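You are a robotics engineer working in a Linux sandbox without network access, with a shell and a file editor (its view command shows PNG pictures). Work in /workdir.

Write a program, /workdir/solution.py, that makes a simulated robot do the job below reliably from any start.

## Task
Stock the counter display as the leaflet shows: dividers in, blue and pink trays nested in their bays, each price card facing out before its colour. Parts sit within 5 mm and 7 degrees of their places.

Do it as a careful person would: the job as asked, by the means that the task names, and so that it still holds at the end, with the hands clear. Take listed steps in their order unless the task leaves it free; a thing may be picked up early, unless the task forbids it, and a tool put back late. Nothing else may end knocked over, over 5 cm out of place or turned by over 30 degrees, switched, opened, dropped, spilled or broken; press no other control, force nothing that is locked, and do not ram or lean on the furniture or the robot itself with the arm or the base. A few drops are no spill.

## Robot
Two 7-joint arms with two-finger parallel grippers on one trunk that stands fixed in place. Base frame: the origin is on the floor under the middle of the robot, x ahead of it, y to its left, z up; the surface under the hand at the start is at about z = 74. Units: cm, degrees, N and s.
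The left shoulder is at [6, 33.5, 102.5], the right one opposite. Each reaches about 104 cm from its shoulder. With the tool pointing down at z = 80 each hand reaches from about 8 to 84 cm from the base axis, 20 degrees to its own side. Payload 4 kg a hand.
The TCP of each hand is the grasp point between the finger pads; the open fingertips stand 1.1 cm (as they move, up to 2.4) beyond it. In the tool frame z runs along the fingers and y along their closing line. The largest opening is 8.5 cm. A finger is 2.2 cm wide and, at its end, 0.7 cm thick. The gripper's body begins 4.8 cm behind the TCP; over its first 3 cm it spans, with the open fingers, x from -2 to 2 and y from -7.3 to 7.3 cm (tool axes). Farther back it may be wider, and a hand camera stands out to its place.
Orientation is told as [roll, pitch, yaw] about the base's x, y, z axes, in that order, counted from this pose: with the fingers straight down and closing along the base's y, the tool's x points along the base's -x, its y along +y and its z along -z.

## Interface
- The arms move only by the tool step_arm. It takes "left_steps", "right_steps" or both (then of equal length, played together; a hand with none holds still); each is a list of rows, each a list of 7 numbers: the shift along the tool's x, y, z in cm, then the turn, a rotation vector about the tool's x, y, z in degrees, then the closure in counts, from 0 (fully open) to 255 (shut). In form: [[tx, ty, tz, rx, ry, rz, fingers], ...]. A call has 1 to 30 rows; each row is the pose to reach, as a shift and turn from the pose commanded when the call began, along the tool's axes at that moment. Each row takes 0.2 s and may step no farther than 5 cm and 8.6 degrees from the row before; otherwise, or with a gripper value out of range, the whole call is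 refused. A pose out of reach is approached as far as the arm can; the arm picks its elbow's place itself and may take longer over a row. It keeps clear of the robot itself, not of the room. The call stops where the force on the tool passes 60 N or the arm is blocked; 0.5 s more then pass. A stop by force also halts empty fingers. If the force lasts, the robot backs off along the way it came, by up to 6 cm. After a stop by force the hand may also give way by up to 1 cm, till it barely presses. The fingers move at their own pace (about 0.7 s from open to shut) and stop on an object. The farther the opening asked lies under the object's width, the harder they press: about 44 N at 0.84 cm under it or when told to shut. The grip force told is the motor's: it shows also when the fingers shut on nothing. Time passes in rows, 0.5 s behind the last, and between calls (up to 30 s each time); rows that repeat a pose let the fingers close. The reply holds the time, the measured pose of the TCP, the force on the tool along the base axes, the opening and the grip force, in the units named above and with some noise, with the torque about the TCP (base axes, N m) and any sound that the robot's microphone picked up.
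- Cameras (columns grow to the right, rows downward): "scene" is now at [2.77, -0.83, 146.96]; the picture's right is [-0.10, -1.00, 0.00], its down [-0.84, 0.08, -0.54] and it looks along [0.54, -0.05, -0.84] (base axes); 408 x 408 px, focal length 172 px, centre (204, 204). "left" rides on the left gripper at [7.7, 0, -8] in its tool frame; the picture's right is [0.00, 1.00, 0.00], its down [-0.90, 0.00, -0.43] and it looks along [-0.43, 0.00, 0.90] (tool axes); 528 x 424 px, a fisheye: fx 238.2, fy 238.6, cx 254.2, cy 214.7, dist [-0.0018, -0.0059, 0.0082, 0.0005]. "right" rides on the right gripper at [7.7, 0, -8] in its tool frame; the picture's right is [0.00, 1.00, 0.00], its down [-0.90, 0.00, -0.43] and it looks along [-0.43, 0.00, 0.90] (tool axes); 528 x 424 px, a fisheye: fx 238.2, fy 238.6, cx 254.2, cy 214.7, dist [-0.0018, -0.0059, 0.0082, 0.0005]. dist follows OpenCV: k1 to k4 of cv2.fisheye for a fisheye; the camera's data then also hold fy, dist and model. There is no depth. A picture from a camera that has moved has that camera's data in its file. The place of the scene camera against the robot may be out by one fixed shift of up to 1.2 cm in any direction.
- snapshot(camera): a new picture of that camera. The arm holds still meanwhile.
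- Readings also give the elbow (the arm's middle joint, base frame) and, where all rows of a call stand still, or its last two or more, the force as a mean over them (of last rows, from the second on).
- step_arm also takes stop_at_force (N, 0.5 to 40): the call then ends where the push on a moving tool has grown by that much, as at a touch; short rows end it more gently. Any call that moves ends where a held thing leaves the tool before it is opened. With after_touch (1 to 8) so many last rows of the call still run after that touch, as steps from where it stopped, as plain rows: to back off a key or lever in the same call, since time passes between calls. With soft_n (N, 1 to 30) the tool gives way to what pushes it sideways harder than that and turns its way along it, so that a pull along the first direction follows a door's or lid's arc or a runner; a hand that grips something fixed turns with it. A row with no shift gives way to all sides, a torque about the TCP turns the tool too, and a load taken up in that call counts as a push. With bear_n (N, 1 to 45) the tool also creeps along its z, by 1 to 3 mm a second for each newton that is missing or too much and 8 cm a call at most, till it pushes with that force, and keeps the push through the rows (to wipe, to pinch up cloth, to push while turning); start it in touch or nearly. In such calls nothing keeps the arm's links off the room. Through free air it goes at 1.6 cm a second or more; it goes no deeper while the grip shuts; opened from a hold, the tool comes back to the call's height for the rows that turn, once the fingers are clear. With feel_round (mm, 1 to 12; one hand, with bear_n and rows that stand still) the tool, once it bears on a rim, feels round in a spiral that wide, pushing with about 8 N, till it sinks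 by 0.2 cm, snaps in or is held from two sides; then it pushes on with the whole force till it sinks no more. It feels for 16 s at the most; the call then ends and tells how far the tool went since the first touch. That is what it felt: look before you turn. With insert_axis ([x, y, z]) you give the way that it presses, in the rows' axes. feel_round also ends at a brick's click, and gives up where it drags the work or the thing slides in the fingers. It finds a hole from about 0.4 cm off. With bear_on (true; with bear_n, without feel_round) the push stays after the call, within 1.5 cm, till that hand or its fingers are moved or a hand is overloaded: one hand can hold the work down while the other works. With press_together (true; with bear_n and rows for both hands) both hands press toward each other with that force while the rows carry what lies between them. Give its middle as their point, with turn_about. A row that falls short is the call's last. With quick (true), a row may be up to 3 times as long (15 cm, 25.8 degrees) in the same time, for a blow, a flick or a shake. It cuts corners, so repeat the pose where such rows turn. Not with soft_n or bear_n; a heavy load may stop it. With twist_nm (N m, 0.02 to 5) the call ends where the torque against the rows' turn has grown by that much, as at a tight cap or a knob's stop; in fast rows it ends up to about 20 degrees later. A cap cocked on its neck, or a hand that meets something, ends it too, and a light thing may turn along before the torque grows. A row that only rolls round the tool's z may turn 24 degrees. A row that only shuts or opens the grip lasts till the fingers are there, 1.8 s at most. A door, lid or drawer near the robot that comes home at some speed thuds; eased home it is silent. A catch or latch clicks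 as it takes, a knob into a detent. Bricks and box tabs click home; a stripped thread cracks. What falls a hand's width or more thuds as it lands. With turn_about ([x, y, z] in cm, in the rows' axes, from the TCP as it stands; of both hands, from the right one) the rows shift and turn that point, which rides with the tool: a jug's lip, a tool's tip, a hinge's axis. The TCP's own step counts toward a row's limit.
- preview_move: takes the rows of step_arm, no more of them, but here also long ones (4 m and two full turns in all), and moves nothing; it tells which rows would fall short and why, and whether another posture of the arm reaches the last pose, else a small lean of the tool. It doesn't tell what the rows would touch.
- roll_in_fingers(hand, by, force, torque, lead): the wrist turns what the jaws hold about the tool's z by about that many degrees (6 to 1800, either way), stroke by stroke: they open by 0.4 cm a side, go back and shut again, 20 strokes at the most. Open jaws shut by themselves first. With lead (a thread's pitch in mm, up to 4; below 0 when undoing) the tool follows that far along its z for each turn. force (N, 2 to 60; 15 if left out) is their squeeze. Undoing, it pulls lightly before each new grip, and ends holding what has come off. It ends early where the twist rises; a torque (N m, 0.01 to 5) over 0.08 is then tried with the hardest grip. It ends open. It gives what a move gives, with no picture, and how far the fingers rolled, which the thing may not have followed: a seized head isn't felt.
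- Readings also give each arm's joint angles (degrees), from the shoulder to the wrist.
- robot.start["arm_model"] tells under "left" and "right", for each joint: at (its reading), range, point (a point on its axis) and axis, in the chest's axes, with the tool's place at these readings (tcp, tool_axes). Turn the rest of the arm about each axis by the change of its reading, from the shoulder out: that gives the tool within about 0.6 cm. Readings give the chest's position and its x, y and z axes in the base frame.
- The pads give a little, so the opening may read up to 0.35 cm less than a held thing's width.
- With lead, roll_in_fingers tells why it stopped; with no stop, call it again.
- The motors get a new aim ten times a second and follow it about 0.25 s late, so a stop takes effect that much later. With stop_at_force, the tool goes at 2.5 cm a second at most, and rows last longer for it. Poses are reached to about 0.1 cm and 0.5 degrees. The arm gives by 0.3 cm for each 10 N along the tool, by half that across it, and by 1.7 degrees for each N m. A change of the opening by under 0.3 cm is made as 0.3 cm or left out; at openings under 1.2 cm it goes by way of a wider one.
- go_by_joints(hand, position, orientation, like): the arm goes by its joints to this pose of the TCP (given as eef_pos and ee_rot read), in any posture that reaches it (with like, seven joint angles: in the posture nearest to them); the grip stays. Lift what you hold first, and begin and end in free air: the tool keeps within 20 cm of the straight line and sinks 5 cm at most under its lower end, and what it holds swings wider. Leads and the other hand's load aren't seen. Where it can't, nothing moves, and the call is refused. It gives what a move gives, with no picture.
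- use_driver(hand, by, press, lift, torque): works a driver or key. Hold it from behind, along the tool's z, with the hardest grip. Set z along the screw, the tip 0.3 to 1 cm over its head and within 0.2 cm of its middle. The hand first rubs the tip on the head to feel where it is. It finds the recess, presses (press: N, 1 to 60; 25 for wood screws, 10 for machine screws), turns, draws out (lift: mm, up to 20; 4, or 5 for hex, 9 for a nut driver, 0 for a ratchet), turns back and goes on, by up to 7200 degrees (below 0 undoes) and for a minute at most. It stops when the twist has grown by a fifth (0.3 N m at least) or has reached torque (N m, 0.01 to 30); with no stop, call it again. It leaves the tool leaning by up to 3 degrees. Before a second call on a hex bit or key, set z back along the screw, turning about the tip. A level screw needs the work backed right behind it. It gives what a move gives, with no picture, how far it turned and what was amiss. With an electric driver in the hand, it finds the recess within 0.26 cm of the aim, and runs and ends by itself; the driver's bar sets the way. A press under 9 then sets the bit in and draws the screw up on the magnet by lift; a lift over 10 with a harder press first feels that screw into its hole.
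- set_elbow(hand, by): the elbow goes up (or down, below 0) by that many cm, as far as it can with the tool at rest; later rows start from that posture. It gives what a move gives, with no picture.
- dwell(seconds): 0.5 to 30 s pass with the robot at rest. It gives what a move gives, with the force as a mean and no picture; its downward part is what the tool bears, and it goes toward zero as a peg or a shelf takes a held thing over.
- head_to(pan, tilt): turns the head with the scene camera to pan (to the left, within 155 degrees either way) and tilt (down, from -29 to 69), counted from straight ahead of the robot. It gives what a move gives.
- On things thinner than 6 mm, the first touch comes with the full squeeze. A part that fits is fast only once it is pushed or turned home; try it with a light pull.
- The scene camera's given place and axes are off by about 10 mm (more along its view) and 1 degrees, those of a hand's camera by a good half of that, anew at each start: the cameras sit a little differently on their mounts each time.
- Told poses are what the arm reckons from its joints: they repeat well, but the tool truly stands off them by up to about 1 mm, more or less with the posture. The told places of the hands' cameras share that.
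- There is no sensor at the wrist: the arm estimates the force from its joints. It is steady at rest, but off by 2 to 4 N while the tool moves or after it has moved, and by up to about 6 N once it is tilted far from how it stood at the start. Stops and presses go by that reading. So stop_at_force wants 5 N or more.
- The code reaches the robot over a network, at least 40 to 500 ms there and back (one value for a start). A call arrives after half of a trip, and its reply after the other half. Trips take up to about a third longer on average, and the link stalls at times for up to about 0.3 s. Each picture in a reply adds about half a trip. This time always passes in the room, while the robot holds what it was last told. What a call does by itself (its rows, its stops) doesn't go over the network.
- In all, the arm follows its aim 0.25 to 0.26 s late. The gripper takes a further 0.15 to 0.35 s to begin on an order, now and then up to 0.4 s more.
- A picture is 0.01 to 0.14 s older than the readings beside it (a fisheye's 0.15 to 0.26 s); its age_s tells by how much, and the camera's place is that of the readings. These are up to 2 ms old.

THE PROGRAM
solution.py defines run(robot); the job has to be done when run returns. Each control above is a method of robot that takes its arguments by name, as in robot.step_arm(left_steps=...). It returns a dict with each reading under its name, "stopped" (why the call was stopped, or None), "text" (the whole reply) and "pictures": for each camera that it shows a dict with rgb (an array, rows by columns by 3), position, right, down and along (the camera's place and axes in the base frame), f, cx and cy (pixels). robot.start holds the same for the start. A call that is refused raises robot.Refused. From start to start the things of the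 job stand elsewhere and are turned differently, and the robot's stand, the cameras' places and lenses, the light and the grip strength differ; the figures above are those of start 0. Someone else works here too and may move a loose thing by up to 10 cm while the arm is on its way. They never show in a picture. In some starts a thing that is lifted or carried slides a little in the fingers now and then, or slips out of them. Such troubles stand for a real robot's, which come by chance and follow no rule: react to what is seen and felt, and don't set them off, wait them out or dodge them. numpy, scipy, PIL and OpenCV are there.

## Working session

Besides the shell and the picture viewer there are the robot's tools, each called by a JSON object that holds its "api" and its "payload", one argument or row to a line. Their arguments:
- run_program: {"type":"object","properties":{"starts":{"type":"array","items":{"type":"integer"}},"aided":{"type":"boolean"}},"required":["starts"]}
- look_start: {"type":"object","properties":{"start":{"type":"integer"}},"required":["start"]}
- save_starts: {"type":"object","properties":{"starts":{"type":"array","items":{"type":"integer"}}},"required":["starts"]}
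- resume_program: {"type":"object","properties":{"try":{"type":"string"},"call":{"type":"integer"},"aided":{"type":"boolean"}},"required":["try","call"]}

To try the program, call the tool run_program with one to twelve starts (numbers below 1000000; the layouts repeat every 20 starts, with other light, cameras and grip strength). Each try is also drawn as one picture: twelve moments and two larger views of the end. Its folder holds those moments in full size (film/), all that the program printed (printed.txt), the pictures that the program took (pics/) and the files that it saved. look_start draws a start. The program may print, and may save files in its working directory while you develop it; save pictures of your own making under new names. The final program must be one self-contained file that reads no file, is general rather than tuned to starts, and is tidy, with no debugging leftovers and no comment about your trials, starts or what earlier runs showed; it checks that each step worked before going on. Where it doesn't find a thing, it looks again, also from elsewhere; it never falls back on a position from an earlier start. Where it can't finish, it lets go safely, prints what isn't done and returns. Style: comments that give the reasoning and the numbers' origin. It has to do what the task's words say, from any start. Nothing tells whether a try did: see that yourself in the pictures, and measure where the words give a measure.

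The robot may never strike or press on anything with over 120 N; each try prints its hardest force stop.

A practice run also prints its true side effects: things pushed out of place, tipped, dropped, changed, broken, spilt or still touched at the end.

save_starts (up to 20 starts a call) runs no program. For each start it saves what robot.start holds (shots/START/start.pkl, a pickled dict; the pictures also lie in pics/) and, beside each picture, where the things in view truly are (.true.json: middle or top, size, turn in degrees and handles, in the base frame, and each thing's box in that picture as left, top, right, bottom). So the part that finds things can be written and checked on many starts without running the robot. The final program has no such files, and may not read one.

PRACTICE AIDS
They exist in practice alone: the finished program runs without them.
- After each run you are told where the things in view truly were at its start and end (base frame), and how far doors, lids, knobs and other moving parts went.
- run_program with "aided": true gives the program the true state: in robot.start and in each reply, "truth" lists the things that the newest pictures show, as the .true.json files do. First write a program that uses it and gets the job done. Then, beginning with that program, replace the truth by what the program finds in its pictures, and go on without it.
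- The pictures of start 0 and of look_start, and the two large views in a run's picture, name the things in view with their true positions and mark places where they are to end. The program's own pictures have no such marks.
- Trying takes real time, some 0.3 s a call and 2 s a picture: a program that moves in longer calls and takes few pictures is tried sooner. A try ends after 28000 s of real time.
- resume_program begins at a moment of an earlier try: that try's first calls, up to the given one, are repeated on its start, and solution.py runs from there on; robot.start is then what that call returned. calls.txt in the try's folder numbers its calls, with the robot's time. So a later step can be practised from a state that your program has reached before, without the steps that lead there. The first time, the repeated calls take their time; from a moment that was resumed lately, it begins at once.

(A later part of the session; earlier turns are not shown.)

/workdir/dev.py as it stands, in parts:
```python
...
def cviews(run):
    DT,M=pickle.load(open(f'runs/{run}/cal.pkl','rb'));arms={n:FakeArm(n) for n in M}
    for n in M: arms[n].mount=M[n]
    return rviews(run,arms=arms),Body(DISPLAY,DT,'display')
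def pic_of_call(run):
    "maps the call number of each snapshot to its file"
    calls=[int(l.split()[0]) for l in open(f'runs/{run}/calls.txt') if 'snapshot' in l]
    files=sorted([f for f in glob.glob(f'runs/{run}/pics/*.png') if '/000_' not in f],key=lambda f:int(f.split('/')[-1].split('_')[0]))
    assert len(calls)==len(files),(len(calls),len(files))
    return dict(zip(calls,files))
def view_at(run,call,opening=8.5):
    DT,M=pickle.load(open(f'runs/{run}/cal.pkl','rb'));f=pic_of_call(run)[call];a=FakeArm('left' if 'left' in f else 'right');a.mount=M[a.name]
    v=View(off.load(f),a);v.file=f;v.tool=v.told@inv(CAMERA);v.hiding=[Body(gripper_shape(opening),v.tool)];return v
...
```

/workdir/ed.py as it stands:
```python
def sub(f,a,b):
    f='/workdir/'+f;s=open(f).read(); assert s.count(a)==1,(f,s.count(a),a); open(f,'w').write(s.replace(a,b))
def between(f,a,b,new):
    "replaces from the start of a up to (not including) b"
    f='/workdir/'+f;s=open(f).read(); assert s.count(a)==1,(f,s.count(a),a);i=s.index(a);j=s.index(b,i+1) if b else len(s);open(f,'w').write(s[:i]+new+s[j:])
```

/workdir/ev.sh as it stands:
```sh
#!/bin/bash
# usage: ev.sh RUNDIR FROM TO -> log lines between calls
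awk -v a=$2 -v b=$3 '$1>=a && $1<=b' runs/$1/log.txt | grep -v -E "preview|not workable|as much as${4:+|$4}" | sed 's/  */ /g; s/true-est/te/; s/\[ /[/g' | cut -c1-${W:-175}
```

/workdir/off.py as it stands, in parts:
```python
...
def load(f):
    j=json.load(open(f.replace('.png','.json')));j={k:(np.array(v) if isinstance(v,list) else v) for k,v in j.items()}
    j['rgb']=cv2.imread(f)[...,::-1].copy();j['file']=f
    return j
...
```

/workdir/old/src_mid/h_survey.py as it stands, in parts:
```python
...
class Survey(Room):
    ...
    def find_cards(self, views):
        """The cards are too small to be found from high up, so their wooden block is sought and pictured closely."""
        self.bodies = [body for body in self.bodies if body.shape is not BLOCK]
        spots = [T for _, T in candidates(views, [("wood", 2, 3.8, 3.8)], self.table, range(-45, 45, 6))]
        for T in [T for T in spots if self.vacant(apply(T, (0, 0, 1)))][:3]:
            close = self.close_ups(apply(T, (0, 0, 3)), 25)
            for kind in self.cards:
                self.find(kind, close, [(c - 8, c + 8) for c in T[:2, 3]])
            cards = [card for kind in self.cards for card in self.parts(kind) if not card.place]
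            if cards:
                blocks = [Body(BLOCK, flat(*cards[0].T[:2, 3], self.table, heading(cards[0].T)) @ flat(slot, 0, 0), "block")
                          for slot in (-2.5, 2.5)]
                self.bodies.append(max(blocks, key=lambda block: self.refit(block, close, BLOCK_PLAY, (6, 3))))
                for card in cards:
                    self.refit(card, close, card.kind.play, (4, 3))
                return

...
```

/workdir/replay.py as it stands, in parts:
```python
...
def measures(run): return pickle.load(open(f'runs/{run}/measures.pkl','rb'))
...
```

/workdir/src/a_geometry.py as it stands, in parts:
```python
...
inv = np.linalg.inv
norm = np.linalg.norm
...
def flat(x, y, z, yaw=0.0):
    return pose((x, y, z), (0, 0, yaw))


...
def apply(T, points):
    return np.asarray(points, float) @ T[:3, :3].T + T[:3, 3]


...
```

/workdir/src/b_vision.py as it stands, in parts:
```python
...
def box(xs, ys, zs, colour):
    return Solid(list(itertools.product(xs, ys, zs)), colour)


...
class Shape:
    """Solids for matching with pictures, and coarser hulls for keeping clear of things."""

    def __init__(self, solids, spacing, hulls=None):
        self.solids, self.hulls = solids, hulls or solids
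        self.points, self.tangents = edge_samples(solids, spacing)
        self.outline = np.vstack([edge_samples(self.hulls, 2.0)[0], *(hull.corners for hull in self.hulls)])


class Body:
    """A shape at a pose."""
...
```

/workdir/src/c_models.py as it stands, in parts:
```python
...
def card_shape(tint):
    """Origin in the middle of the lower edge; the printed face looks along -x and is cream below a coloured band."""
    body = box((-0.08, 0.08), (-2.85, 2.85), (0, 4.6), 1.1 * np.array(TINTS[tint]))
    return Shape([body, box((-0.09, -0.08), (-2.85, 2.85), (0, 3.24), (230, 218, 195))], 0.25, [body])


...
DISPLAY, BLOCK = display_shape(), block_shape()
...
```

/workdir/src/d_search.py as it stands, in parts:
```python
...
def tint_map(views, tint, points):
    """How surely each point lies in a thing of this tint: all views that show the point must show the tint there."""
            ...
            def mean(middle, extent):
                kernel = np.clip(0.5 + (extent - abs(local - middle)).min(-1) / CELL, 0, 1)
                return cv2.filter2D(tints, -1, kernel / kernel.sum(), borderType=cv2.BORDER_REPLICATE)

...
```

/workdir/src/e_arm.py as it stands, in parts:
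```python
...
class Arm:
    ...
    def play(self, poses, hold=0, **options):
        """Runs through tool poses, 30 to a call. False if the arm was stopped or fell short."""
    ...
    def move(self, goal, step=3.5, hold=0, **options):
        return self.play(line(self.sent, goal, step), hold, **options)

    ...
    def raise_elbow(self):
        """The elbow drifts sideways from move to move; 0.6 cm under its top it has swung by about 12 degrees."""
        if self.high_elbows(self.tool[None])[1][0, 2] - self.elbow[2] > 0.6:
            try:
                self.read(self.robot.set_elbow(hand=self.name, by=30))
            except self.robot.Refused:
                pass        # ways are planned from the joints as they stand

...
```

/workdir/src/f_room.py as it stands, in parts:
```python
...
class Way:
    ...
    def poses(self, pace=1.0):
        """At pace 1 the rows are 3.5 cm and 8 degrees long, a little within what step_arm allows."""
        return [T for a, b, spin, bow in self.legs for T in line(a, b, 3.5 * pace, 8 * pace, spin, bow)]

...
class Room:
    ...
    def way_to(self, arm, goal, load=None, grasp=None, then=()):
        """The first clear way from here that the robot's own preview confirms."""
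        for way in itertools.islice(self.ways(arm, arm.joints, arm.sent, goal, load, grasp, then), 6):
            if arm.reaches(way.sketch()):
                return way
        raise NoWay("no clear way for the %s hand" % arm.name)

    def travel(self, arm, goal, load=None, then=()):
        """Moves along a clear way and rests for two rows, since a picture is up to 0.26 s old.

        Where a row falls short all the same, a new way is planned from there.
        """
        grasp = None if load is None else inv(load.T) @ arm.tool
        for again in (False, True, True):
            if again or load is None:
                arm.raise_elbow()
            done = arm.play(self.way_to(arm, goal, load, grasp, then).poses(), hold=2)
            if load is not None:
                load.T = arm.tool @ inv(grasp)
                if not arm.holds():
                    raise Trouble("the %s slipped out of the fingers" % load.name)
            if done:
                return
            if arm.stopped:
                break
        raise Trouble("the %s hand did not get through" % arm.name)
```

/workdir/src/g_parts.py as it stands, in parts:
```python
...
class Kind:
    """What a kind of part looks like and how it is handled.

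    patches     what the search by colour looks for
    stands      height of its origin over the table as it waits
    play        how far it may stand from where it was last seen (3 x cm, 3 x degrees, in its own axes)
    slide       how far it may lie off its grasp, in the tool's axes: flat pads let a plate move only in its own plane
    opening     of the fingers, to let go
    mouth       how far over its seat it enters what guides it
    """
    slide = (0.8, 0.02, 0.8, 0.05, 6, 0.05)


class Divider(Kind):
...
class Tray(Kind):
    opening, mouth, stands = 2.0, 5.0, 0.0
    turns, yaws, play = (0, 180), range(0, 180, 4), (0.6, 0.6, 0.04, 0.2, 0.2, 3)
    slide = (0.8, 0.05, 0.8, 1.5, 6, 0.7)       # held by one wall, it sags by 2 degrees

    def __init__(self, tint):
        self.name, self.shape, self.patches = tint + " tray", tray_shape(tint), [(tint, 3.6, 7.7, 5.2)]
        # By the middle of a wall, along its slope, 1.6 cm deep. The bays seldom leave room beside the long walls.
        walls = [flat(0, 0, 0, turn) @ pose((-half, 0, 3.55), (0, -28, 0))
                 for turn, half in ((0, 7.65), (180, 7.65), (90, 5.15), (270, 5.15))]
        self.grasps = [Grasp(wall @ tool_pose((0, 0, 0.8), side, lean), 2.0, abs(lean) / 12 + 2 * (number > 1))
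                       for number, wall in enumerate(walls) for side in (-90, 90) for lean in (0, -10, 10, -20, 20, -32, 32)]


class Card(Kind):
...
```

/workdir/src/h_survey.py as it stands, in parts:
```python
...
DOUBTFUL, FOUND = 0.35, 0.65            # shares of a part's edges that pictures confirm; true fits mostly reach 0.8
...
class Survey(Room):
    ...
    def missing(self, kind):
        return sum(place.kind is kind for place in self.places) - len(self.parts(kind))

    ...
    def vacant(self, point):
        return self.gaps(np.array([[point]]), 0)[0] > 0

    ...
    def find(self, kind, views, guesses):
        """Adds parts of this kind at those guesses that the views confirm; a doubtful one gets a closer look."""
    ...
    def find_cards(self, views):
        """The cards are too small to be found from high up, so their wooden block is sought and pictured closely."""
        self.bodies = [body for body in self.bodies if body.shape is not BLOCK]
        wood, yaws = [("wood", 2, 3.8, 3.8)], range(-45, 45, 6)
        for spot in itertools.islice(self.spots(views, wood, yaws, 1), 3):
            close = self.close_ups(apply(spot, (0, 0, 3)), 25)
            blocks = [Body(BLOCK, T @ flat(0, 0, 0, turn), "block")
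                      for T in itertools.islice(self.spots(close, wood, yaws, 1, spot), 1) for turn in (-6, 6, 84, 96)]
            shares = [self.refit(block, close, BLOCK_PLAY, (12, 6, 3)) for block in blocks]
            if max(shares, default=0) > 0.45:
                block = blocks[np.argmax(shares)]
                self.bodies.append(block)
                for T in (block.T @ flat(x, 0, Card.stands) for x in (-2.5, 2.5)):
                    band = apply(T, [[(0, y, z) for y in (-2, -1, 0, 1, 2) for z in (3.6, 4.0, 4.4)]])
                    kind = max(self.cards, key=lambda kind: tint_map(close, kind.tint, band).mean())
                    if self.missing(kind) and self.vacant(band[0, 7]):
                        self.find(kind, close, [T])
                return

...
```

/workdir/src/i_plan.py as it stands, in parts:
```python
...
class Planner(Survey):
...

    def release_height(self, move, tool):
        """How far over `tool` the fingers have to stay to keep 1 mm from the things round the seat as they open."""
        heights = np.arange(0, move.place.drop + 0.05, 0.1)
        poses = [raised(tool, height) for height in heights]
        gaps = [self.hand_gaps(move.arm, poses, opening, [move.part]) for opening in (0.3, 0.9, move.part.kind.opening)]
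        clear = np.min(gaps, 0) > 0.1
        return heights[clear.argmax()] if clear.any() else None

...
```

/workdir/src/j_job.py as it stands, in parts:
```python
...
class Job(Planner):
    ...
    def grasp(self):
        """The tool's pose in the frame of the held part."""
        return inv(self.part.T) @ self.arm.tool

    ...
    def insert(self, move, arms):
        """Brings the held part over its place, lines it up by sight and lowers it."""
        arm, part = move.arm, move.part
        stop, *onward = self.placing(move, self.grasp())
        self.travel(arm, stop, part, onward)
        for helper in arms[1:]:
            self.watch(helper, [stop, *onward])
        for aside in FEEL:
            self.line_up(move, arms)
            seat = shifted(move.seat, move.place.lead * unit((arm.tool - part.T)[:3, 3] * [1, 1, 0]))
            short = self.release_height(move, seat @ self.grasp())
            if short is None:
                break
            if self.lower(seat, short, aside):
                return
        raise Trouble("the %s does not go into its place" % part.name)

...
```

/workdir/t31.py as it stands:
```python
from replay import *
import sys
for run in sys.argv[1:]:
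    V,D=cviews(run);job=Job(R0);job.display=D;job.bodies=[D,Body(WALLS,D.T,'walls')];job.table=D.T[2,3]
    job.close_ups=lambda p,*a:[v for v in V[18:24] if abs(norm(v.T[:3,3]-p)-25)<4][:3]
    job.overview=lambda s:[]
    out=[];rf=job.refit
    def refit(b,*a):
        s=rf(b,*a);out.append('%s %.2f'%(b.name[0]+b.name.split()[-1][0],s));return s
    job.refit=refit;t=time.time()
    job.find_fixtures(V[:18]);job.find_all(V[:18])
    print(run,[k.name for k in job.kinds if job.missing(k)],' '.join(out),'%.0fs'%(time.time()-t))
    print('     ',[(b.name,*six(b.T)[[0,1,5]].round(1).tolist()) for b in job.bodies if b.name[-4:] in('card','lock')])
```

```bash
cd /workdir; ls runs/016_start29 runs/016_start29/film; cat runs/016_start29/printed.txt | tail -30
```

```text
runs/016_start29:
cal.pkl
calls.txt
film
film.png
log.txt
measures.pkl
pics
printed.txt
solution.py
trace.pkl

runs/016_start29/film:
00_0s.png
01_40s.png
02_78s.png
03_128s.png
04_186s.png
05_265s.png
06_414s.png
07_584s.png
08_760s.png
09_892s.png
10_1045s.png
11_1169s.png
the pink tray does not go into its place; looking again
the pink card slipped out of the fingers; looking again
no pink card can be taken; looking again
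Stopping: no pink card can be taken
Not done: pink card
```

```bash
cd /workdir; cp -r src old/src_016; python3 - <<'E'
from ed import *
sub('src/b_vision.py','''    """Solids for matching with pictures, and coarser hulls for keeping clear of things."""

    def __init__(self, solids, spacing, hulls=None):
        self.solids, self.hulls = solids, hulls or solids
''','''    """Solids for matching with pictures, coarser hulls for keeping clear of things, and paint that only gives colour."""

    def __init__(self, solids, spacing, hulls=None, paint=()):
        self.solids, self.hulls = [*solids, *paint], hulls or solids
''')
sub('src/c_models.py','''    return Shape([body, box((-0.09, -0.08), (-2.85, 2.85), (0, 3.24), (230, 218, 195))], 0.25, [body])''',
'''    return Shape([body], 0.25, paint=[box((-0.09, -0.08), (-2.85, 2.85), (0, 3.24), (230, 218, 195))])''')
E
./ev.sh 016_start29 455 520 | head -40; python3 - <<'E'
from replay import *
P=pic_of_call('016_start29');print([(c,f[-14:]) for c,f in P.items() if c>455])
E
```

```text
456 823 choose (pink card[59.31 -44.86 74.81 0.38 1.39 -29.75], right, 0, place[-10.06 -6.4 0.6 ], 4.34)
460 832 refit pink card[59.37 -44.86 74.81 0.21 0.79 -29.94] 1 share 0.97 te [0.01 -0.02 -0.01] yaw -120.0 tilt 0
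464 839 shift True off [-0.07 0.03 0.07 0. 0. 0. ] z 7.07 open 0.15 j [-27. 45. -26. 78. 20. 62. 58.]
466 841 !! stopped in row 8 (right hand): the held thing left the tool; the commanded pose is now the ['heard: thud'] time: 841.2 | left_eef_pos: [30.02, 43.97, 107.99] | left
466 841 carry_out RAISED Trouble('the pink card slipped out of the fingers')
466 841 free_hand
466 841 review [54.28 -31.96 82.95]
491 884 refit block[61.51 -46.07 74. 0. -0. -29.89] 3 share 0.92 te [-0.01 -0.03 -0. ] yaw -120.0 tilt 0
491 884 refit block[61.51 -46.07 74. 0. -0. -29.9 ] 3 share 0.93 te [-0.01 -0.03 -0. ] yaw -120.0 tilt 0
491 884 refit block[61.4 -46.11 74. 0. -0. 58.45] 3 share 0.44 te [0.1 0.01 -0. ] yaw -120.0 tilt 0
491 884 refit block[61.35 -46.14 74. -0. -0. 60.14] 3 share 0.34 te [0.15 0.04 -0. ] yaw -120.0 tilt 0
491 884 refit pink card[59.37 -44.77 74.8 -0.3 -1.17 -30.59] 3 share 0.53 te [-4.33 10.25 -3. ] yaw -132.0 tilt 90
491 884 faces_out True
504 910 refit pink card[59.41 -44.65 74.8 -0.37 -1.46 -29.8 ] 3 share 0.50 te [-4.36 10.12 -3. ] yaw -132.0 tilt 90
504 910 refit pink card[63.61 -47.1 74.8 0.56 2.05 -29.93] 3 share 0.59 te [-8.69 12.64 -3. ] yaw -132.0 tilt 90
504 910 faces_out True
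517 936 refit pink card[63.59 -47.02 74.79 0.48 1.73 -29.76] 3 share 0.46 te [-8.65 12.56 -2.99] yaw -132.0 tilt 90
517 936 overview ((45, 10, 200), (68, 18, 120), (45, 55, 90), (28, 32, 40))
[(460, '/510_right.png'), (470, '/521_right.png'), (475, '/526_right.png'), (479, '/530_right.png'), (482, '/533_right.png'), (487, '/538_right.png'), (491, '/542_right.png'), (495, '/547_right.png'), (500, '/552_right.png'), (504, '/556_right.png'), (508, '/560_right.png'), (513, '/565_right.png'), (517, '/569_right.png'), (520, 's/573_left.png'), (523, 's/576_left.png'), (527, 's/580_left.png'), (531, 's/584_left.png'), (534, '/587_right.png'), (537, '/590_right.png'), (540, '/593_right.png'), (544, '/597_right.png'), (549, '/602_right.png'), (553, '/607_right.png'), (557, '/611_right.png'), (560, '/614_right.png'), (565, '/619_right.png'), (569, '/623_right.png'), (573, '/627_right.png'), (578, '/632_right.png'), (582, '/637_right.png'), (585, 's/640_left.png'), (588, 's/643_left.png'), (592, 's/647_left.png'), (595, 's/650_left.png'), (598, '/653_right.png'), (601, '/656_right.png'), (605, '/660_right.png'), (608, '/663_right.png'), (613, '/668_right.png'), (617, '/673_right.png'), (621, '/677_right.png'), (624, '/680_right.png'), (629, '/685_right.png'), (633, '/689_right.png'), (637, '/693_right.png'), (642, '/698_right.png'), (646, '/703_right.png')]
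```

```bash
cd /workdir; cat mont.py; sed -n 1,60p off.py; grep -l "slipped" runs/*/printed.txt; grep -h "slipped" runs/*/log.txt | cut -c1-150
```

```text
import sys,cv2,numpy as np
def mont(files,out,cols=2,scale=1.5,rot=True,crop=None):
    ims=[]
    for f in files:
        i=cv2.imread(f) if isinstance(f,str) else f
        if crop: i=i[crop[1]:crop[3],crop[0]:crop[2]]
        if rot: i=np.ascontiguousarray(i[::-1,::-1])
        ims.append(cv2.resize(i,None,fx=scale,fy=scale,interpolation=cv2.INTER_CUBIC))
    h=max(i.shape[0] for i in ims);w=max(i.shape[1] for i in ims)
    ims=[cv2.copyMakeBorder(i,0,h-i.shape[0],0,w-i.shape[1],0) for i in ims]
    while len(ims)%cols: ims.append(ims[0]*0)
    cv2.imwrite(out,np.vstack([np.hstack(ims[k:k+cols]) for k in range(0,len(ims),cols)]))
"offline tools: load pictures, fisheye, SIFT bundle adjustment"
import json,glob,cv2,numpy as np,pickle
from scipy.spatial.transform import Rotation as Rot
from scipy.optimize import least_squares
np.set_printoptions(precision=3,suppress=True,linewidth=160)
def load(f):
    j=json.load(open(f.replace('.png','.json')));j={k:(np.array(v) if isinstance(v,list) else v) for k,v in j.items()}
    j['rgb']=cv2.imread(f)[...,::-1].copy();j['file']=f
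    return j
def pose(p,c=None):
    R=np.array([p['right'],p['down'],p['along']]).T
    U,_,V=np.linalg.svd(R);R=U@V;t=np.array(p['position'],float)
    if c is not None:
        t=t+R@c[:3];R=R@Rot.from_rotvec(c[3:6],degrees=True).as_matrix()
    return R,t
def proj(p,X,c=None):
    R,t=pose(p,c);Y=(np.asarray(X)-t)@R
    if 'dist' not in p: return np.stack([p['f']*Y[...,0]/Y[...,2]+p['cx'],p['f']*Y[...,1]/Y[...,2]+p['cy']],-1)
    r=np.hypot(Y[...,0],Y[...,1])+1e-12;th=np.arctan2(r,Y[...,2]);k=p['dist'];t2=th*th
    d=th*(1+t2*(k[0]+t2*(k[1]+t2*(k[2]+t2*k[3]))))/r
    return np.stack([p['f']*d*Y[...,0]+p['cx'],p['fy']*d*Y[...,1]+p['cy']],-1)
def camray(p,uv):
    uv=np.asarray(uv,float);x=(uv[...,0]-p['cx'])/p['f'];y=(uv[...,1]-p['cy'])/p['fy'];d=np.hypot(x,y)+1e-12;th=d.copy();k=p['dist']
    for _ in range(8):
        t2=th*th;th=d/(1+t2*(k[0]+t2*(k[1]+t2*(k[2]+t2*k[3]))))
    return np.stack([np.sin(th)*x/d,np.sin(th)*y/d,np.cos(th)],-1)
def ray(p,uv,c=None):
    R,t=pose(p,c);return t,camray(p,uv)@R.T
def rect(p,c,o,u,v,w,h,s):
    "picture resampled on the plane o+a*u+b*v, a in 0..w, b in 0..h, s px per cm"
    a,b=np.meshgrid(np.arange(int(w*s))/s,np.arange(int(h*s))/s)
    X=np.array(o,float)+a[...,None]*np.array(u,float)+b[...,None]*np.array(v,float)
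    m=proj(p,X,c).astype('f4');return cv2.remap(p['rgb'][...,::-1].copy(),m[...,0],m[...,1],cv2.INTER_CUBIC)
def grid(im,s,a0,b0,da=1,db=1,step=1):
    im=im.copy();h,w=im.shape[:2]
    for k in np.arange(0,w/s,step):
        x=int(round(k*s));cv2.line(im,(x,0),(x,8),(0,255,255),1);cv2.putText(im,'%g'%round(a0+da*k,2),(x+2,20),0,0.4,(0,255,255),1)
        for j in np.arange(0,h/s,step): cv2.drawMarker(im,(x,int(round(j*s))),(0,255,255),0,3,1)
    for k in np.arange(0,h/s,step):
        y=int(round(k*s));cv2.putText(im,'%g'%round(b0+db*k,2),(2,y+4),0,0.4,(0,255,255),1)
    return im
runs/014_start2/printed.txt
runs/016_start27/printed.txt
runs/016_start29/printed.txt
173   297    shift_part RAISED Trouble('the blue tray slipped out of the fingers')
173   297  carry_out RAISED Trouble('the blue tray slipped out of the fingers')
323   543    shift_part RAISED Trouble('the pink tray slipped out of the fingers')
323   543  carry_out RAISED Trouble('the pink tray slipped out of the fingers')
177   351  carry_out RAISED Trouble('the blue tray slipped out of the fingers')
466   841  carry_out RAISED Trouble('the pink card slipped out of the fingers')
```

```bash
cd /workdir; cat > t33.py <<'E'
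from replay import *
import sys
def bands(close,block):
    out=[]
    for T in (block.T @ flat(x, 0, Card.stands) for x in (-2.5, 2.5)):
        band = apply(T, [[(0, y, z) for y in (-2, -1, 0, 1, 2) for z in (3.6, 4.0, 4.4)]])
        out.append([round(float(tint_map(close,t,band).mean()),2) for t in ('blue','pink')])
    return out
for run in sorted(glob.glob('runs/01[3-6]*')):
    run=run[5:]
    try: M=measures(run);V,D=cviews(run)
    except Exception as e: continue
    if not M: continue
    b=[T for n,_,T,_ in M[0]['bodies'] if n=='block']
    if not b: continue
    block=Body(BLOCK,b[0]);p=apply(b[0],(0,0,3))
    close=[v for v in V[18:30] if abs(norm(v.T[:3,3]-p)-25)<3][:3]
    print(run,len(close),bands(close,block))
run='016_start29';close=[view_at(run,c) for c in (482,487,491)];print('empty',bands(close,Body(BLOCK,flat(61.51,-46.07,74,-29.9))))
E
python3 t33.py; python3 t31.py 016_start27 016_start28 016_start29 016_start31 016_start32 016_start33
```

```text
015_start10 3 [[0.0, 0.6], [0.32, 0.0]]
015_start4 3 [[0.0, 0.65], [0.31, 0.0]]
016_start27 3 [[0.0, 0.84], [0.24, 0.0]]
016_start28 3 [[0.0, 0.82], [0.26, 0.0]]
016_start29 3 [[0.0, 0.75], [0.24, 0.0]]
016_start31 3 [[0.0, 0.87], [0.24, 0.0]]
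016_start32 3 [[0.0, 0.65], [0.17, 0.0]]
016_start33 3 [[0.0, 0.81], [0.24, 0.0]]
empty [[0.0, 0.0], [0.0, 0.0]]
016_start27 [] dd 0.91 dd 0.96 dd 0.89 bt 0.97 bt 0.97 bt 0.96 bt 0.84 pt 0.97 pt 0.91 pt 0.99 bb 0.65 bb 0.65 bb 0.30 bb 0.32 pc 0.91 bc 0.86 8s
      [('block', 59.6, -56.7, 12.6), ('pink card', 57.1, -57.2, 12.4), ('blue card', 62.0, -56.1, 12.6)]
016_start28 [] dd 0.89 dd 0.86 dd 0.93 bt 0.97 bt 0.96 bt 0.96 bt 0.95 pt 0.94 pt 0.89 pt 0.98 bb 0.68 bb 0.69 bb 0.40 bb 0.40 pc 0.83 bc 0.93 8s
      [('block', 52.1, -41.4, 4.1), ('pink card', 49.6, -41.6, 4.1), ('blue card', 54.6, -41.2, 3.9)]
016_start29 [] dd 0.69 dd 0.74 dd 0.88 bt 0.99 bt 0.94 bt 0.95 bt 0.82 pt 0.80 pt 0.91 pt 0.73 bb 0.65 bb 0.66 bb 0.36 bb 0.34 pc 0.88 bc 0.99 8s
      [('block', 61.5, -46.1, -29.6), ('pink card', 59.3, -44.9, -29.6), ('blue card', 63.7, -47.3, -29.7)]
016_start31 [] dd 0.90 dd 0.78 dd 0.94 bt 0.96 bt 0.96 bt 0.95 bt 0.96 pt 0.91 pt 0.99 pt 0.88 bb 0.49 bb 0.49 bb 0.18 bb 0.24 pc 0.91 bc 0.99 9s
      [('block', 67.4, -50.5, -33.1), ('pink card', 65.3, -49.1, -33.2), ('blue card', 69.5, -51.8, -33.2)]
016_start32 [] dd 0.82 dd 0.80 dd 0.91 bt 0.97 bt 0.88 bt 0.99 bt 0.91 pt 0.92 pt 0.93 pt 0.93 bb 0.68 bb 0.69 bb 0.36 bb 0.37 pc 0.86 bc 0.96 9s
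      [('block', 66.0, -50.3, -12.7), ('pink card', 63.5, -49.8, -12.7), ('blue card', 68.4, -50.9, -13.0)]
016_start33 [] dd 0.88 dd 0.92 dd 0.95 bt 0.93 bt 0.89 bt 0.94 bt 0.86 pt 0.83 pt 0.99 pt 0.90 bb 0.66 bb 0.66 bb 0.23 bb 0.22 pc 0.88 bc 0.98 9s
      [('block', 64.6, -40.7, -15.4), ('pink card', 62.3, -40.1, -15.4), ('blue card', 67.0, -41.4, -15.4)]
```

```bash
cd /workdir; python3 - <<'E'
from ed import *
sub('src/h_survey.py','''            if max(shares, default=0) > 0.45:
''','''            if max(shares, default=0) > DOUBTFUL:
''')
sub('src/h_survey.py','''                    kind = max(self.cards, key=lambda kind: tint_map(close, kind.tint, band).mean())
                    if self.missing(kind) and self.vacant(band[0, 7]):
                        self.find(kind, close, [T])
''','''                    for kind in self.cards:
                        if self.missing(kind) and tint_map(close, kind.tint, band).mean() > 0.04:
                            self.find(kind, close, [T])
''')
sub('src/i_plan.py','''    def release_height(self, move, tool):
        """How far over `tool` the fingers have to stay to keep 1 mm from the things round the seat as they open."""
        heights = np.arange(0, move.place.drop + 0.05, 0.1)
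''','''    def release_height(self, move, tool, spare=0.0):
        """How far over `tool` the fingers have to stay to keep 1 mm from the things round the seat as they open."""
        heights = np.arange(0, move.place.drop + spare + 0.05, 0.1)
''')
sub('src/j_job.py','''            short = self.release_height(move, seat @ self.grasp())
''','''            short = self.release_height(move, seat @ self.grasp(), part.kind.spare)
''')
sub('src/g_parts.py','''    mouth       how far over its seat it enters what guides it
    """
    slide = (0.8, 0.02, 0.8, 0.05, 6, 0.05)
''','''    mouth       how far over its seat it enters what guides it
    spare       how much higher than planned it may be let go, if it has slid deeper into the fingers
    """
    slide, spare = (0.8, 0.02, 0.8, 0.05, 6, 0.05), 0.25
''')
sub('src/g_parts.py','''    opening, mouth, stands = 2.0, 5.0, 0.0
''','''    opening, mouth, stands, spare = 2.0, 5.0, 0.0, 0.7
''')
sub('src/f_room.py','''        grasp = None if load is None else inv(load.T) @ arm.tool
        for again in (False, True, True):
            if again or load is None:
                arm.raise_elbow()
            done = arm.play(self.way_to(arm, goal, load, grasp, then).poses(), hold=2)
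''','''        grasp = None if load is None else inv(load.T) @ arm.tool
        for as_planned in (load is not None, False, False):
            if not as_planned:
                arm.raise_elbow()
            try:
                way = self.way_to(arm, goal, load, grasp, then)
            except NoWay:
                if as_planned:
                    continue
                raise
            done = arm.play(way.poses(), hold=2)
''')
E
./build.sh dev
```

```text
(no output)
```

{"api": "run_program", "payload": {
  "starts": [108,111,112,114,115,116,118,100]
}}

```text
start 108: the program ran to its end; ended at 1117 s after 631 calls; force stops 0; side effects: none; picture: runs/017_start108/film.png
truly, at the start (base frame, cm): shelf divider middle [21.9, -7.7, 76.5], turned 102.0 degrees; shelf divider middle [29.0, -3.7, 76.5], turned -84.0 degrees; shelf divider middle [35.0, -0.6, 76.5], turned -90.0 degrees; snack tray middle [56.9, 25.1, 75.9], turned 135.0 degrees; snack tray middle [34.6, -49.5, 75.9], turned 101.0 degrees; snack tray middle [37.0, 42.8, 75.9], turned -87.0 degrees; snack tray middle [57.9, -26.8, 75.9], turned -66.0 degrees; snack tray middle [37.5, 23.7, 75.9], turned -93.0 degrees; snack tray middle [35.5, -29.6, 75.9], turned -48.0 degrees; snack tray middle [60.8, 43.7, 75.9], turned 78.0 degrees; price card middle [54.6, -41.2, 77.1], turned -86.0 degrees; price card middle [49.6, -41.5, 77.1], turned -86.0 degrees; counter display middle [47.7, -2.0, 79.0], turned -90.0 degrees; leaflet middle [80.1, -3.9, 87.3], turned -87.0 degrees; ticket block middle [52.1, -41.4, 75.0], turned -86.0 degrees
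truly, at the end (base frame, cm): shelf divider middle [48.1, -2.0, 78.7], turned 0.0 degrees; shelf divider middle [48.0, -14.7, 78.7], turned 0.0 degrees; shelf divider middle [48.0, 10.8, 78.7], turned 0.0 degrees; snack tray middle [48.0, 4.4, 78.7], turned 90.0 degrees; snack tray middle [48.0, 4.4, 79.2], turned -90.0 degrees; snack tray middle [48.0, 4.4, 78.1], turned 90.0 degrees; snack tray middle [48.0, 4.4, 79.8], turned -90.0 degrees; snack tray middle [48.1, -8.2, 78.7], turned -90.0 degrees; snack tray middle [48.1, -8.2, 78.1], turned 90.0 degrees; snack tray middle [48.1, -8.3, 79.2], turned 90.0 degrees; price card middle [37.9, 4.5, 76.9], turned -90.0 degrees; price card middle [38.0, -8.3, 76.9], turned -90.0 degrees; ticket block middle [51.6, -41.4, 75.0], turned -86.0 degrees
the pink tray slipped out of the fingers; looking again
the pink tray slipped out of the fingers; looking again
the blue card slipped out of the fingers; looking again
the blue card is not where it was; looking again
the blue card is not where it was; looking again
the pink card is not where it was; looking again
The display is stocked.

start 111: the program ran to its end; ended at 1024 s after 496 calls; force stops 0; side effects: none; picture: runs/017_start111/film.png
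truly, at the start (base frame, cm): shelf divider middle [28.2, -16.5, 76.5], turned 95.0 degrees; shelf divider middle [34.1, -13.6, 76.5], turned -83.0 degrees; shelf divider middle [38.6, -12.0, 76.5], turned -90.0 degrees; snack tray middle [60.6, 12.8, 75.9], turned -74.0 degrees; snack tray middle [41.3, -56.3, 75.9], turned 96.0 degrees; snack tray middle [35.5, 34.0, 75.9], turned 85.0 degrees; snack tray middle [75.5, -33.2, 75.9], turned -104.0 degrees; snack tray middle [38.7, 15.2, 75.9], turned -84.0 degrees; snack tray middle [36.9, -37.6, 75.9], turned -117.0 degrees; snack tray middle [56.2, 31.1, 75.9], turned 176.0 degrees; price card middle [69.4, -51.8, 77.1], turned -123.0 degrees; price card middle [65.3, -49.1, 77.1], turned -123.0 degrees; counter display middle [52.7, -12.0, 79.0], turned -90.0 degrees
truly, at the end (base frame, cm): shelf divider middle [53.0, 0.8, 78.7], turned 180.0 degrees; shelf divider middle [53.0, -12.0, 78.7], turned 0.0 degrees; shelf divider middle [53.0, -24.8, 78.7], turned 0.0 degrees; snack tray middle [52.9, -5.7, 79.2], turned -90.0 degrees; snack tray middle [52.9, -5.7, 78.7], turned 90.0 degrees; snack tray middle [52.9, -5.7, 78.1], turned -90.0 degrees; snack tray middle [52.9, -5.7, 79.8], turned -90.0 degrees; snack tray middle [53.0, -18.5, 79.2], turned 90.0 degrees; snack tray middle [53.0, -18.5, 78.7], turned 90.0 degrees; snack tray middle [53.0, -18.5, 78.1], turned -90.0 degrees; price card middle [42.9, -5.6, 76.9], turned -90.0 degrees; price card middle [43.0, -18.4, 76.9], turned -90.0 degrees
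the pink tray slipped out of the fingers; looking again
the pink card is not where it was; looking again
The display is stocked.

start 112: the program ran to its end; ended at 1532 s after 697 calls; force stops 0; side effects: none; picture: runs/017_start112/film.png
truly, at the start (base frame, cm): shelf divider middle [32.0, -8.5, 76.5], turned -93.0 degrees; shelf divider middle [39.2, -8.0, 76.5], turned -95.0 degrees; shelf divider middle [43.6, -12.0, 76.5], turned -90.0 degrees; snack tray middle [74.7, 12.3, 75.9], turned -77.0 degrees; snack tray middle [48.7, -60.5, 75.9], turned 47.0 degrees; snack tray middle [47.3, 29.6, 75.9], turned 19.0 degrees; snack tray middle [64.8, -37.1, 75.9], turned 91.0 degrees; snack tray middle [51.6, 11.5, 75.9], turned -73.0 degrees; snack tray middle [43.8, -34.2, 75.9], turned -85.0 degrees; snack tray middle [74.0, 29.9, 75.9], turned 82.0 degrees; price card middle [68.4, -50.9, 77.1], turned -103.0 degrees; price card middle [63.5, -49.8, 77.1], turned -103.0 degrees; counter display middle [57.7, -12.0, 79.0], turned -90.0 degrees; leaflet middle [86.4, -20.7, 87.3], turned -85.0 degrees
truly, at the end (base frame, cm): shelf divider middle [58.0, -24.8, 78.7], turned 0.0 degrees; shelf divider middle [58.1, -12.0, 78.7], turned 0.0 degrees; shelf divider middle [58.1, 0.8, 78.7], turned 0.0 degrees; snack tray middle [58.1, -5.7, 78.7], turned -89.0 degrees; snack tray middle [58.1, -5.7, 79.2], turned 91.0 degrees; snack tray middle [58.1, -5.7, 78.1], turned 91.0 degrees; snack tray middle [58.1, -5.7, 79.8], turned -89.0 degrees; snack tray middle [57.9, -18.5, 78.1], turned -90.0 degrees; snack tray middle [57.9, -18.5, 78.7], turned -90.0 degrees; snack tray middle [57.9, -18.5, 79.2], turned 90.0 degrees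; price card middle [48.0, -5.5, 76.9], turned -90.0 degrees; price card middle [47.9, -18.3, 76.9], turned -90.0 degrees
the blue tray is not where it was; looking again
the fingers missed the pink tray; looking again
the pink tray is not where it was; looking again
The display is stocked.

start 114: the program ran to its end; ended at 931 s after 463 calls; force stops 0; side effects: none; picture: runs/017_start114/film.png
truly, at the start (base frame, cm): shelf divider middle [33.3, -16.2, 76.5], turned -96.0 degrees; shelf divider middle [38.8, -8.1, 76.5], turned -95.0 degrees; shelf divider middle [44.0, -12.7, 76.5], turned -94.0 degrees; snack tray middle [64.4, 12.1, 75.9], turned -91.0 degrees; snack tray middle [47.6, -53.9, 75.9], turned 19.0 degrees; snack tray middle [40.5, 28.3, 75.9], turned -85.0 degrees; snack tray middle [70.3, -37.7, 75.9], turned -83.0 degrees; snack tray middle [45.9, 11.5, 75.9], turned -88.0 degrees; snack tray middle [46.5, -36.0, 75.9], turned -104.0 degrees; snack tray middle [59.9, 30.4, 75.9], turned -130.0 degrees; price card middle [69.3, -51.7, 77.1], turned -106.0 degrees; price card middle [64.5, -50.3, 77.1], turned -106.0 degrees; counter display middle [57.7, -12.0, 79.0], turned -90.0 degrees
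truly, at the end (base frame, cm): shelf divider middle [58.0, 0.8, 78.7], turned 0.0 degrees; shelf divider middle [58.1, -11.9, 78.7], turned 0.0 degrees; shelf divider middle [58.0, -24.7, 78.7], turned 0.0 degrees; snack tray middle [58.1, -5.5, 78.7], turned -90.0 degrees; snack tray middle [58.1, -5.6, 79.2], turned 90.0 degrees; snack tray middle [58.1, -5.5, 78.1], turned -90.0 degrees; snack tray middle [58.1, -5.6, 79.8], turned -90.0 degrees; snack tray middle [58.1, -18.4, 78.1], turned -90.0 degrees; snack tray middle [58.1, -18.4, 78.7], turned -90.0 degrees; snack tray middle [58.1, -18.4, 79.2], turned -90.0 degrees; price card middle [48.0, -5.5, 76.9], turned -90.0 degrees; price card middle [48.1, -18.5, 76.9], turned -90.0 degrees
the fingers met something over the blue tray; looking again
The display is stocked.

start 115: the program ran to its end; ended at 944 s after 472 calls; force stops 0; side effects: none; picture: runs/017_start115/film.png
truly, at the start (base frame, cm): shelf divider middle [28.9, -17.0, 76.5], turned 82.0 degrees; shelf divider middle [33.8, -7.0, 76.5], turned -90.0 degrees; shelf divider middle [38.3, -11.4, 76.5], turned 94.0 degrees; snack tray middle [64.6, 17.1, 75.9], turned -105.0 degrees; snack tray middle [41.1, -49.2, 75.9], turned 1.0 degrees; snack tray middle [41.2, 35.2, 75.9], turned 74.0 degrees; snack tray middle [72.2, -36.9, 75.9], turned -17.0 degrees; snack tray middle [39.4, 17.8, 75.9], turned -64.0 degrees; snack tray middle [41.6, -30.2, 75.9], turned -87.0 degrees; snack tray middle [68.5, 36.4, 75.9], turned -143.0 degrees; price card middle [59.9, -41.4, 77.1], turned -84.0 degrees; price card middle [54.9, -41.9, 77.1], turned -84.0 degrees; counter display middle [52.7, -7.0, 79.0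], turned -90.0 degrees; ticket block middle [57.4, -41.7, 75.0], turned -84.0 degrees; leaflet middle [86.0, -0.3, 87.3], turned -90.0 degrees
truly, at the end (base frame, cm): shelf divider middle [53.0, 5.8, 78.7], turned -180.0 degrees; shelf divider middle [53.1, -19.8, 78.7], turned 0.0 degrees; shelf divider middle [53.1, -7.0, 78.7], turned -180.0 degrees; snack tray middle [53.0, -0.7, 79.8], turned -90.0 degrees; snack tray middle [53.0, -0.6, 79.2], turned 90.0 degrees; snack tray middle [52.9, -0.6, 78.1], turned -90.0 degrees; snack tray middle [53.0, -0.6, 78.7], turned -90.0 degrees; snack tray middle [53.0, -13.3, 78.1], turned -90.0 degrees; snack tray middle [53.0, -13.3, 78.7], turned -90.0 degrees; snack tray middle [53.0, -13.4, 79.2], turned -90.0 degrees; price card middle [43.0, -0.7, 76.9], turned -90.0 degrees; price card middle [43.0, -13.3, 76.9], turned -90.0 degrees; ticket block middle [57.3, -41.7, 75.0], turned -84.0 degrees
the blue tray is not where it was; looking again
The display is stocked.

start 116: the program ran to its end; ended at 1030 s after 523 calls; force stops 0; side effects: none; picture: runs/017_start116/film.png
truly, at the start (base frame, cm): shelf divider middle [33.1, -32.8, 76.5], turned 77.0 degrees; shelf divider middle [36.0, -8.6, 76.5], turned -68.0 degrees; shelf divider middle [43.9, -11.8, 76.5], turned -88.0 degrees; snack tray middle [57.9, 13.6, 75.9], turned -69.0 degrees; snack tray middle [52.9, -58.1, 75.9], turned 151.0 degrees; snack tray middle [49.9, 35.5, 75.9], turned 120.0 degrees; snack tray middle [67.7, -36.2, 75.9], turned -73.0 degrees; snack tray middle [38.6, 11.3, 75.9], turned 88.0 degrees; snack tray middle [47.6, -39.9, 75.9], turned -103.0 degrees; snack tray middle [74.6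, 32.6, 75.9], turned 8.0 degrees; price card middle [72.8, -51.7, 77.1], turned -101.0 degrees; price card middle [67.9, -50.7, 77.1], turned -101.0 degrees; counter display middle [57.7, -12.0, 79.0], turned -90.0 degrees
truly, at the end (base frame, cm): shelf divider middle [58.0, 0.9, 78.7], turned -180.0 degrees; shelf divider middle [58.0, -24.8, 78.7], turned 0.0 degrees; shelf divider middle [58.0, -11.9, 78.7], turned 0.0 degrees; snack tray middle [58.1, -5.7, 79.2], turned -90.0 degrees; snack tray middle [58.1, -5.6, 78.7], turned -90.0 degrees; snack tray middle [58.1, -5.7, 78.1], turned -90.0 degrees; snack tray middle [58.2, -5.7, 79.8], turned -90.0 degrees; snack tray middle [58.1, -18.5, 78.1], turned 89.0 degrees; snack tray middle [58.1, -18.5, 78.7], turned -91.0 degrees; snack tray middle [58.1, -18.5, 79.2], turned -90.0 degrees; price card middle [48.0, -5.5, 76.9], turned -90.0 degrees; price card middle [48.0, -18.5, 76.9], turned -90.0 degrees
the fingers missed the blue tray; looking again
the blue tray slipped out of the fingers; looking again
The display is stocked.

start 118: the program ran to its end; ended at 115 s after 65 calls; force stops 0; side effects: none; picture: runs/017_start118/film.png
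truly, at the start (base frame, cm): shelf divider middle [38.9, -12.7, 76.5], turned -89.0 degrees; shelf divider middle [45.0, -14.6, 76.5], turned -90.0 degrees; shelf divider middle [49.0, -10.2, 76.5], turned -93.0 degrees; snack tray middle [70.2, 11.9, 75.9], turned -85.0 degrees; snack tray middle [51.5, -59.7, 75.9], turned -127.0 degrees; snack tray middle [47.1, 31.5, 75.9], turned 48.0 degrees; snack tray middle [69.3, -35.8, 75.9], turned -96.0 degrees; snack tray middle [48.4, 11.8, 75.9], turned -77.0 degrees; snack tray middle [50.1, -40.0, 75.9], turned -10.0 degrees; snack tray middle [73.6, 33.1, 75.9], turned 29.0 degrees; price card middle [70.0, -49.8, 77.1], turned -70.0 degrees; price card middle [65.3, -51.6, 77.1], turned -70.0 degrees; counter display middle [62.7, -12.0, 79.0], turned -90.0 degrees; ticket block middle [67.6, -50.7, 75.0], turned -70.0 degrees
truly, at the end (base frame, cm): shelf divider middle [38.9, -12.7, 76.5], turned -89.0 degrees; shelf divider middle [45.0, -14.6, 76.5], turned -90.0 degrees; shelf divider middle [49.0, -10.2, 76.5], turned -93.0 degrees; snack tray middle [70.2, 11.9, 75.9], turned -85.0 degrees; snack tray middle [51.5, -59.7, 75.9], turned -127.0 degrees; snack tray middle [47.1, 31.5, 75.9], turned 48.0 degrees; snack tray middle [69.3, -35.8, 75.9], turned -96.0 degrees; snack tray middle [48.4, 11.8, 75.9], turned -77.0 degrees; snack tray middle [50.1, -40.0, 75.9], turned -10.0 degrees; snack tray middle [73.6, 33.1, 75.9], turned 29.0 degrees; price card middle [70.0, -49.8, 77.1], turned -70.0 degrees; price card middle [65.3, -51.6, 77.1], turned -70.0 degrees
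Stopping: the cameras could not be calibrated
Not done: divider, divider, divider, blue tray, pink tray, blue tray, pink tray, blue tray, pink tray, blue tray, blue card, pink card

start 100: the program ran to its end; ended at 688 s after 393 calls; force stops 0; side effects: deck divider1 is still touched; picture: runs/017_start100/film.png
truly, at the start (base frame, cm): shelf divider middle [39.9, -13.1, 76.5], turned -90.0 degrees; shelf divider middle [44.5, -5.4, 76.5], turned -89.0 degrees; shelf divider middle [48.9, -2.7, 76.5], turned -85.0 degrees; snack tray middle [70.6, 18.1, 75.9], turned 92.0 degrees; snack tray middle [48.3, -47.3, 75.9], turned 69.0 degrees; snack tray middle [53.2, 36.3, 75.9], turned 124.0 degrees; snack tray middle [78.3, -30.6, 75.9], turned -102.0 degrees; snack tray middle [50.0, 18.8, 75.9], turned -101.0 degrees; snack tray middle [47.4, -30.9, 75.9], turned -81.0 degrees; snack tray middle [79.6, 36.7, 75.9], turned 91.0 degrees; price card middle [82.4, -46.9, 77.1], turned -88.0 degrees; price card middle [77.4, -47.1, 77.1], turned -88.0 degrees; counter display middle [62.7, -7.0, 79.0], turned -90.0 degrees
truly, at the end (base frame, cm): shelf divider middle [62.4, -19.8, 79.3], turned 0.0 degrees; shelf divider middle [62.3, -6.8, 83.8], turned 0.0 degrees; shelf divider middle [48.9, -2.7, 76.5], turned -85.0 degrees; snack tray middle [70.6, 18.1, 75.9], turned 92.0 degrees; snack tray middle [48.3, -47.3, 75.9], turned 69.0 degrees; snack tray middle [53.2, 36.3, 75.9], turned 124.0 degrees; snack tray middle [78.3, -30.6, 75.9], turned -102.0 degrees; snack tray middle [50.0, 18.8, 75.9], turned -101.0 degrees; snack tray middle [47.4, -30.9, 75.9], turned -81.0 degrees; snack tray middle [79.6, 36.7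, 75.9], turned 91.0 degrees; price card middle [82.4, -46.9, 77.1], turned -88.0 degrees; price card middle [77.4, -47.1, 77.1], turned -88.0 degrees; counter display middle [62.7, -7.0, 79.0], turned -90.0 degrees; leaflet middle [96.0, 0.1, 87.3], turned -91.0 degrees
the divider does not go into its place; looking again
Stopping: no clear way for the right hand
no clear way for the right hand
Not done: divider, divider, blue tray, pink tray, blue tray, pink tray, blue tray, pink tray, blue tray, blue card, pink card
```

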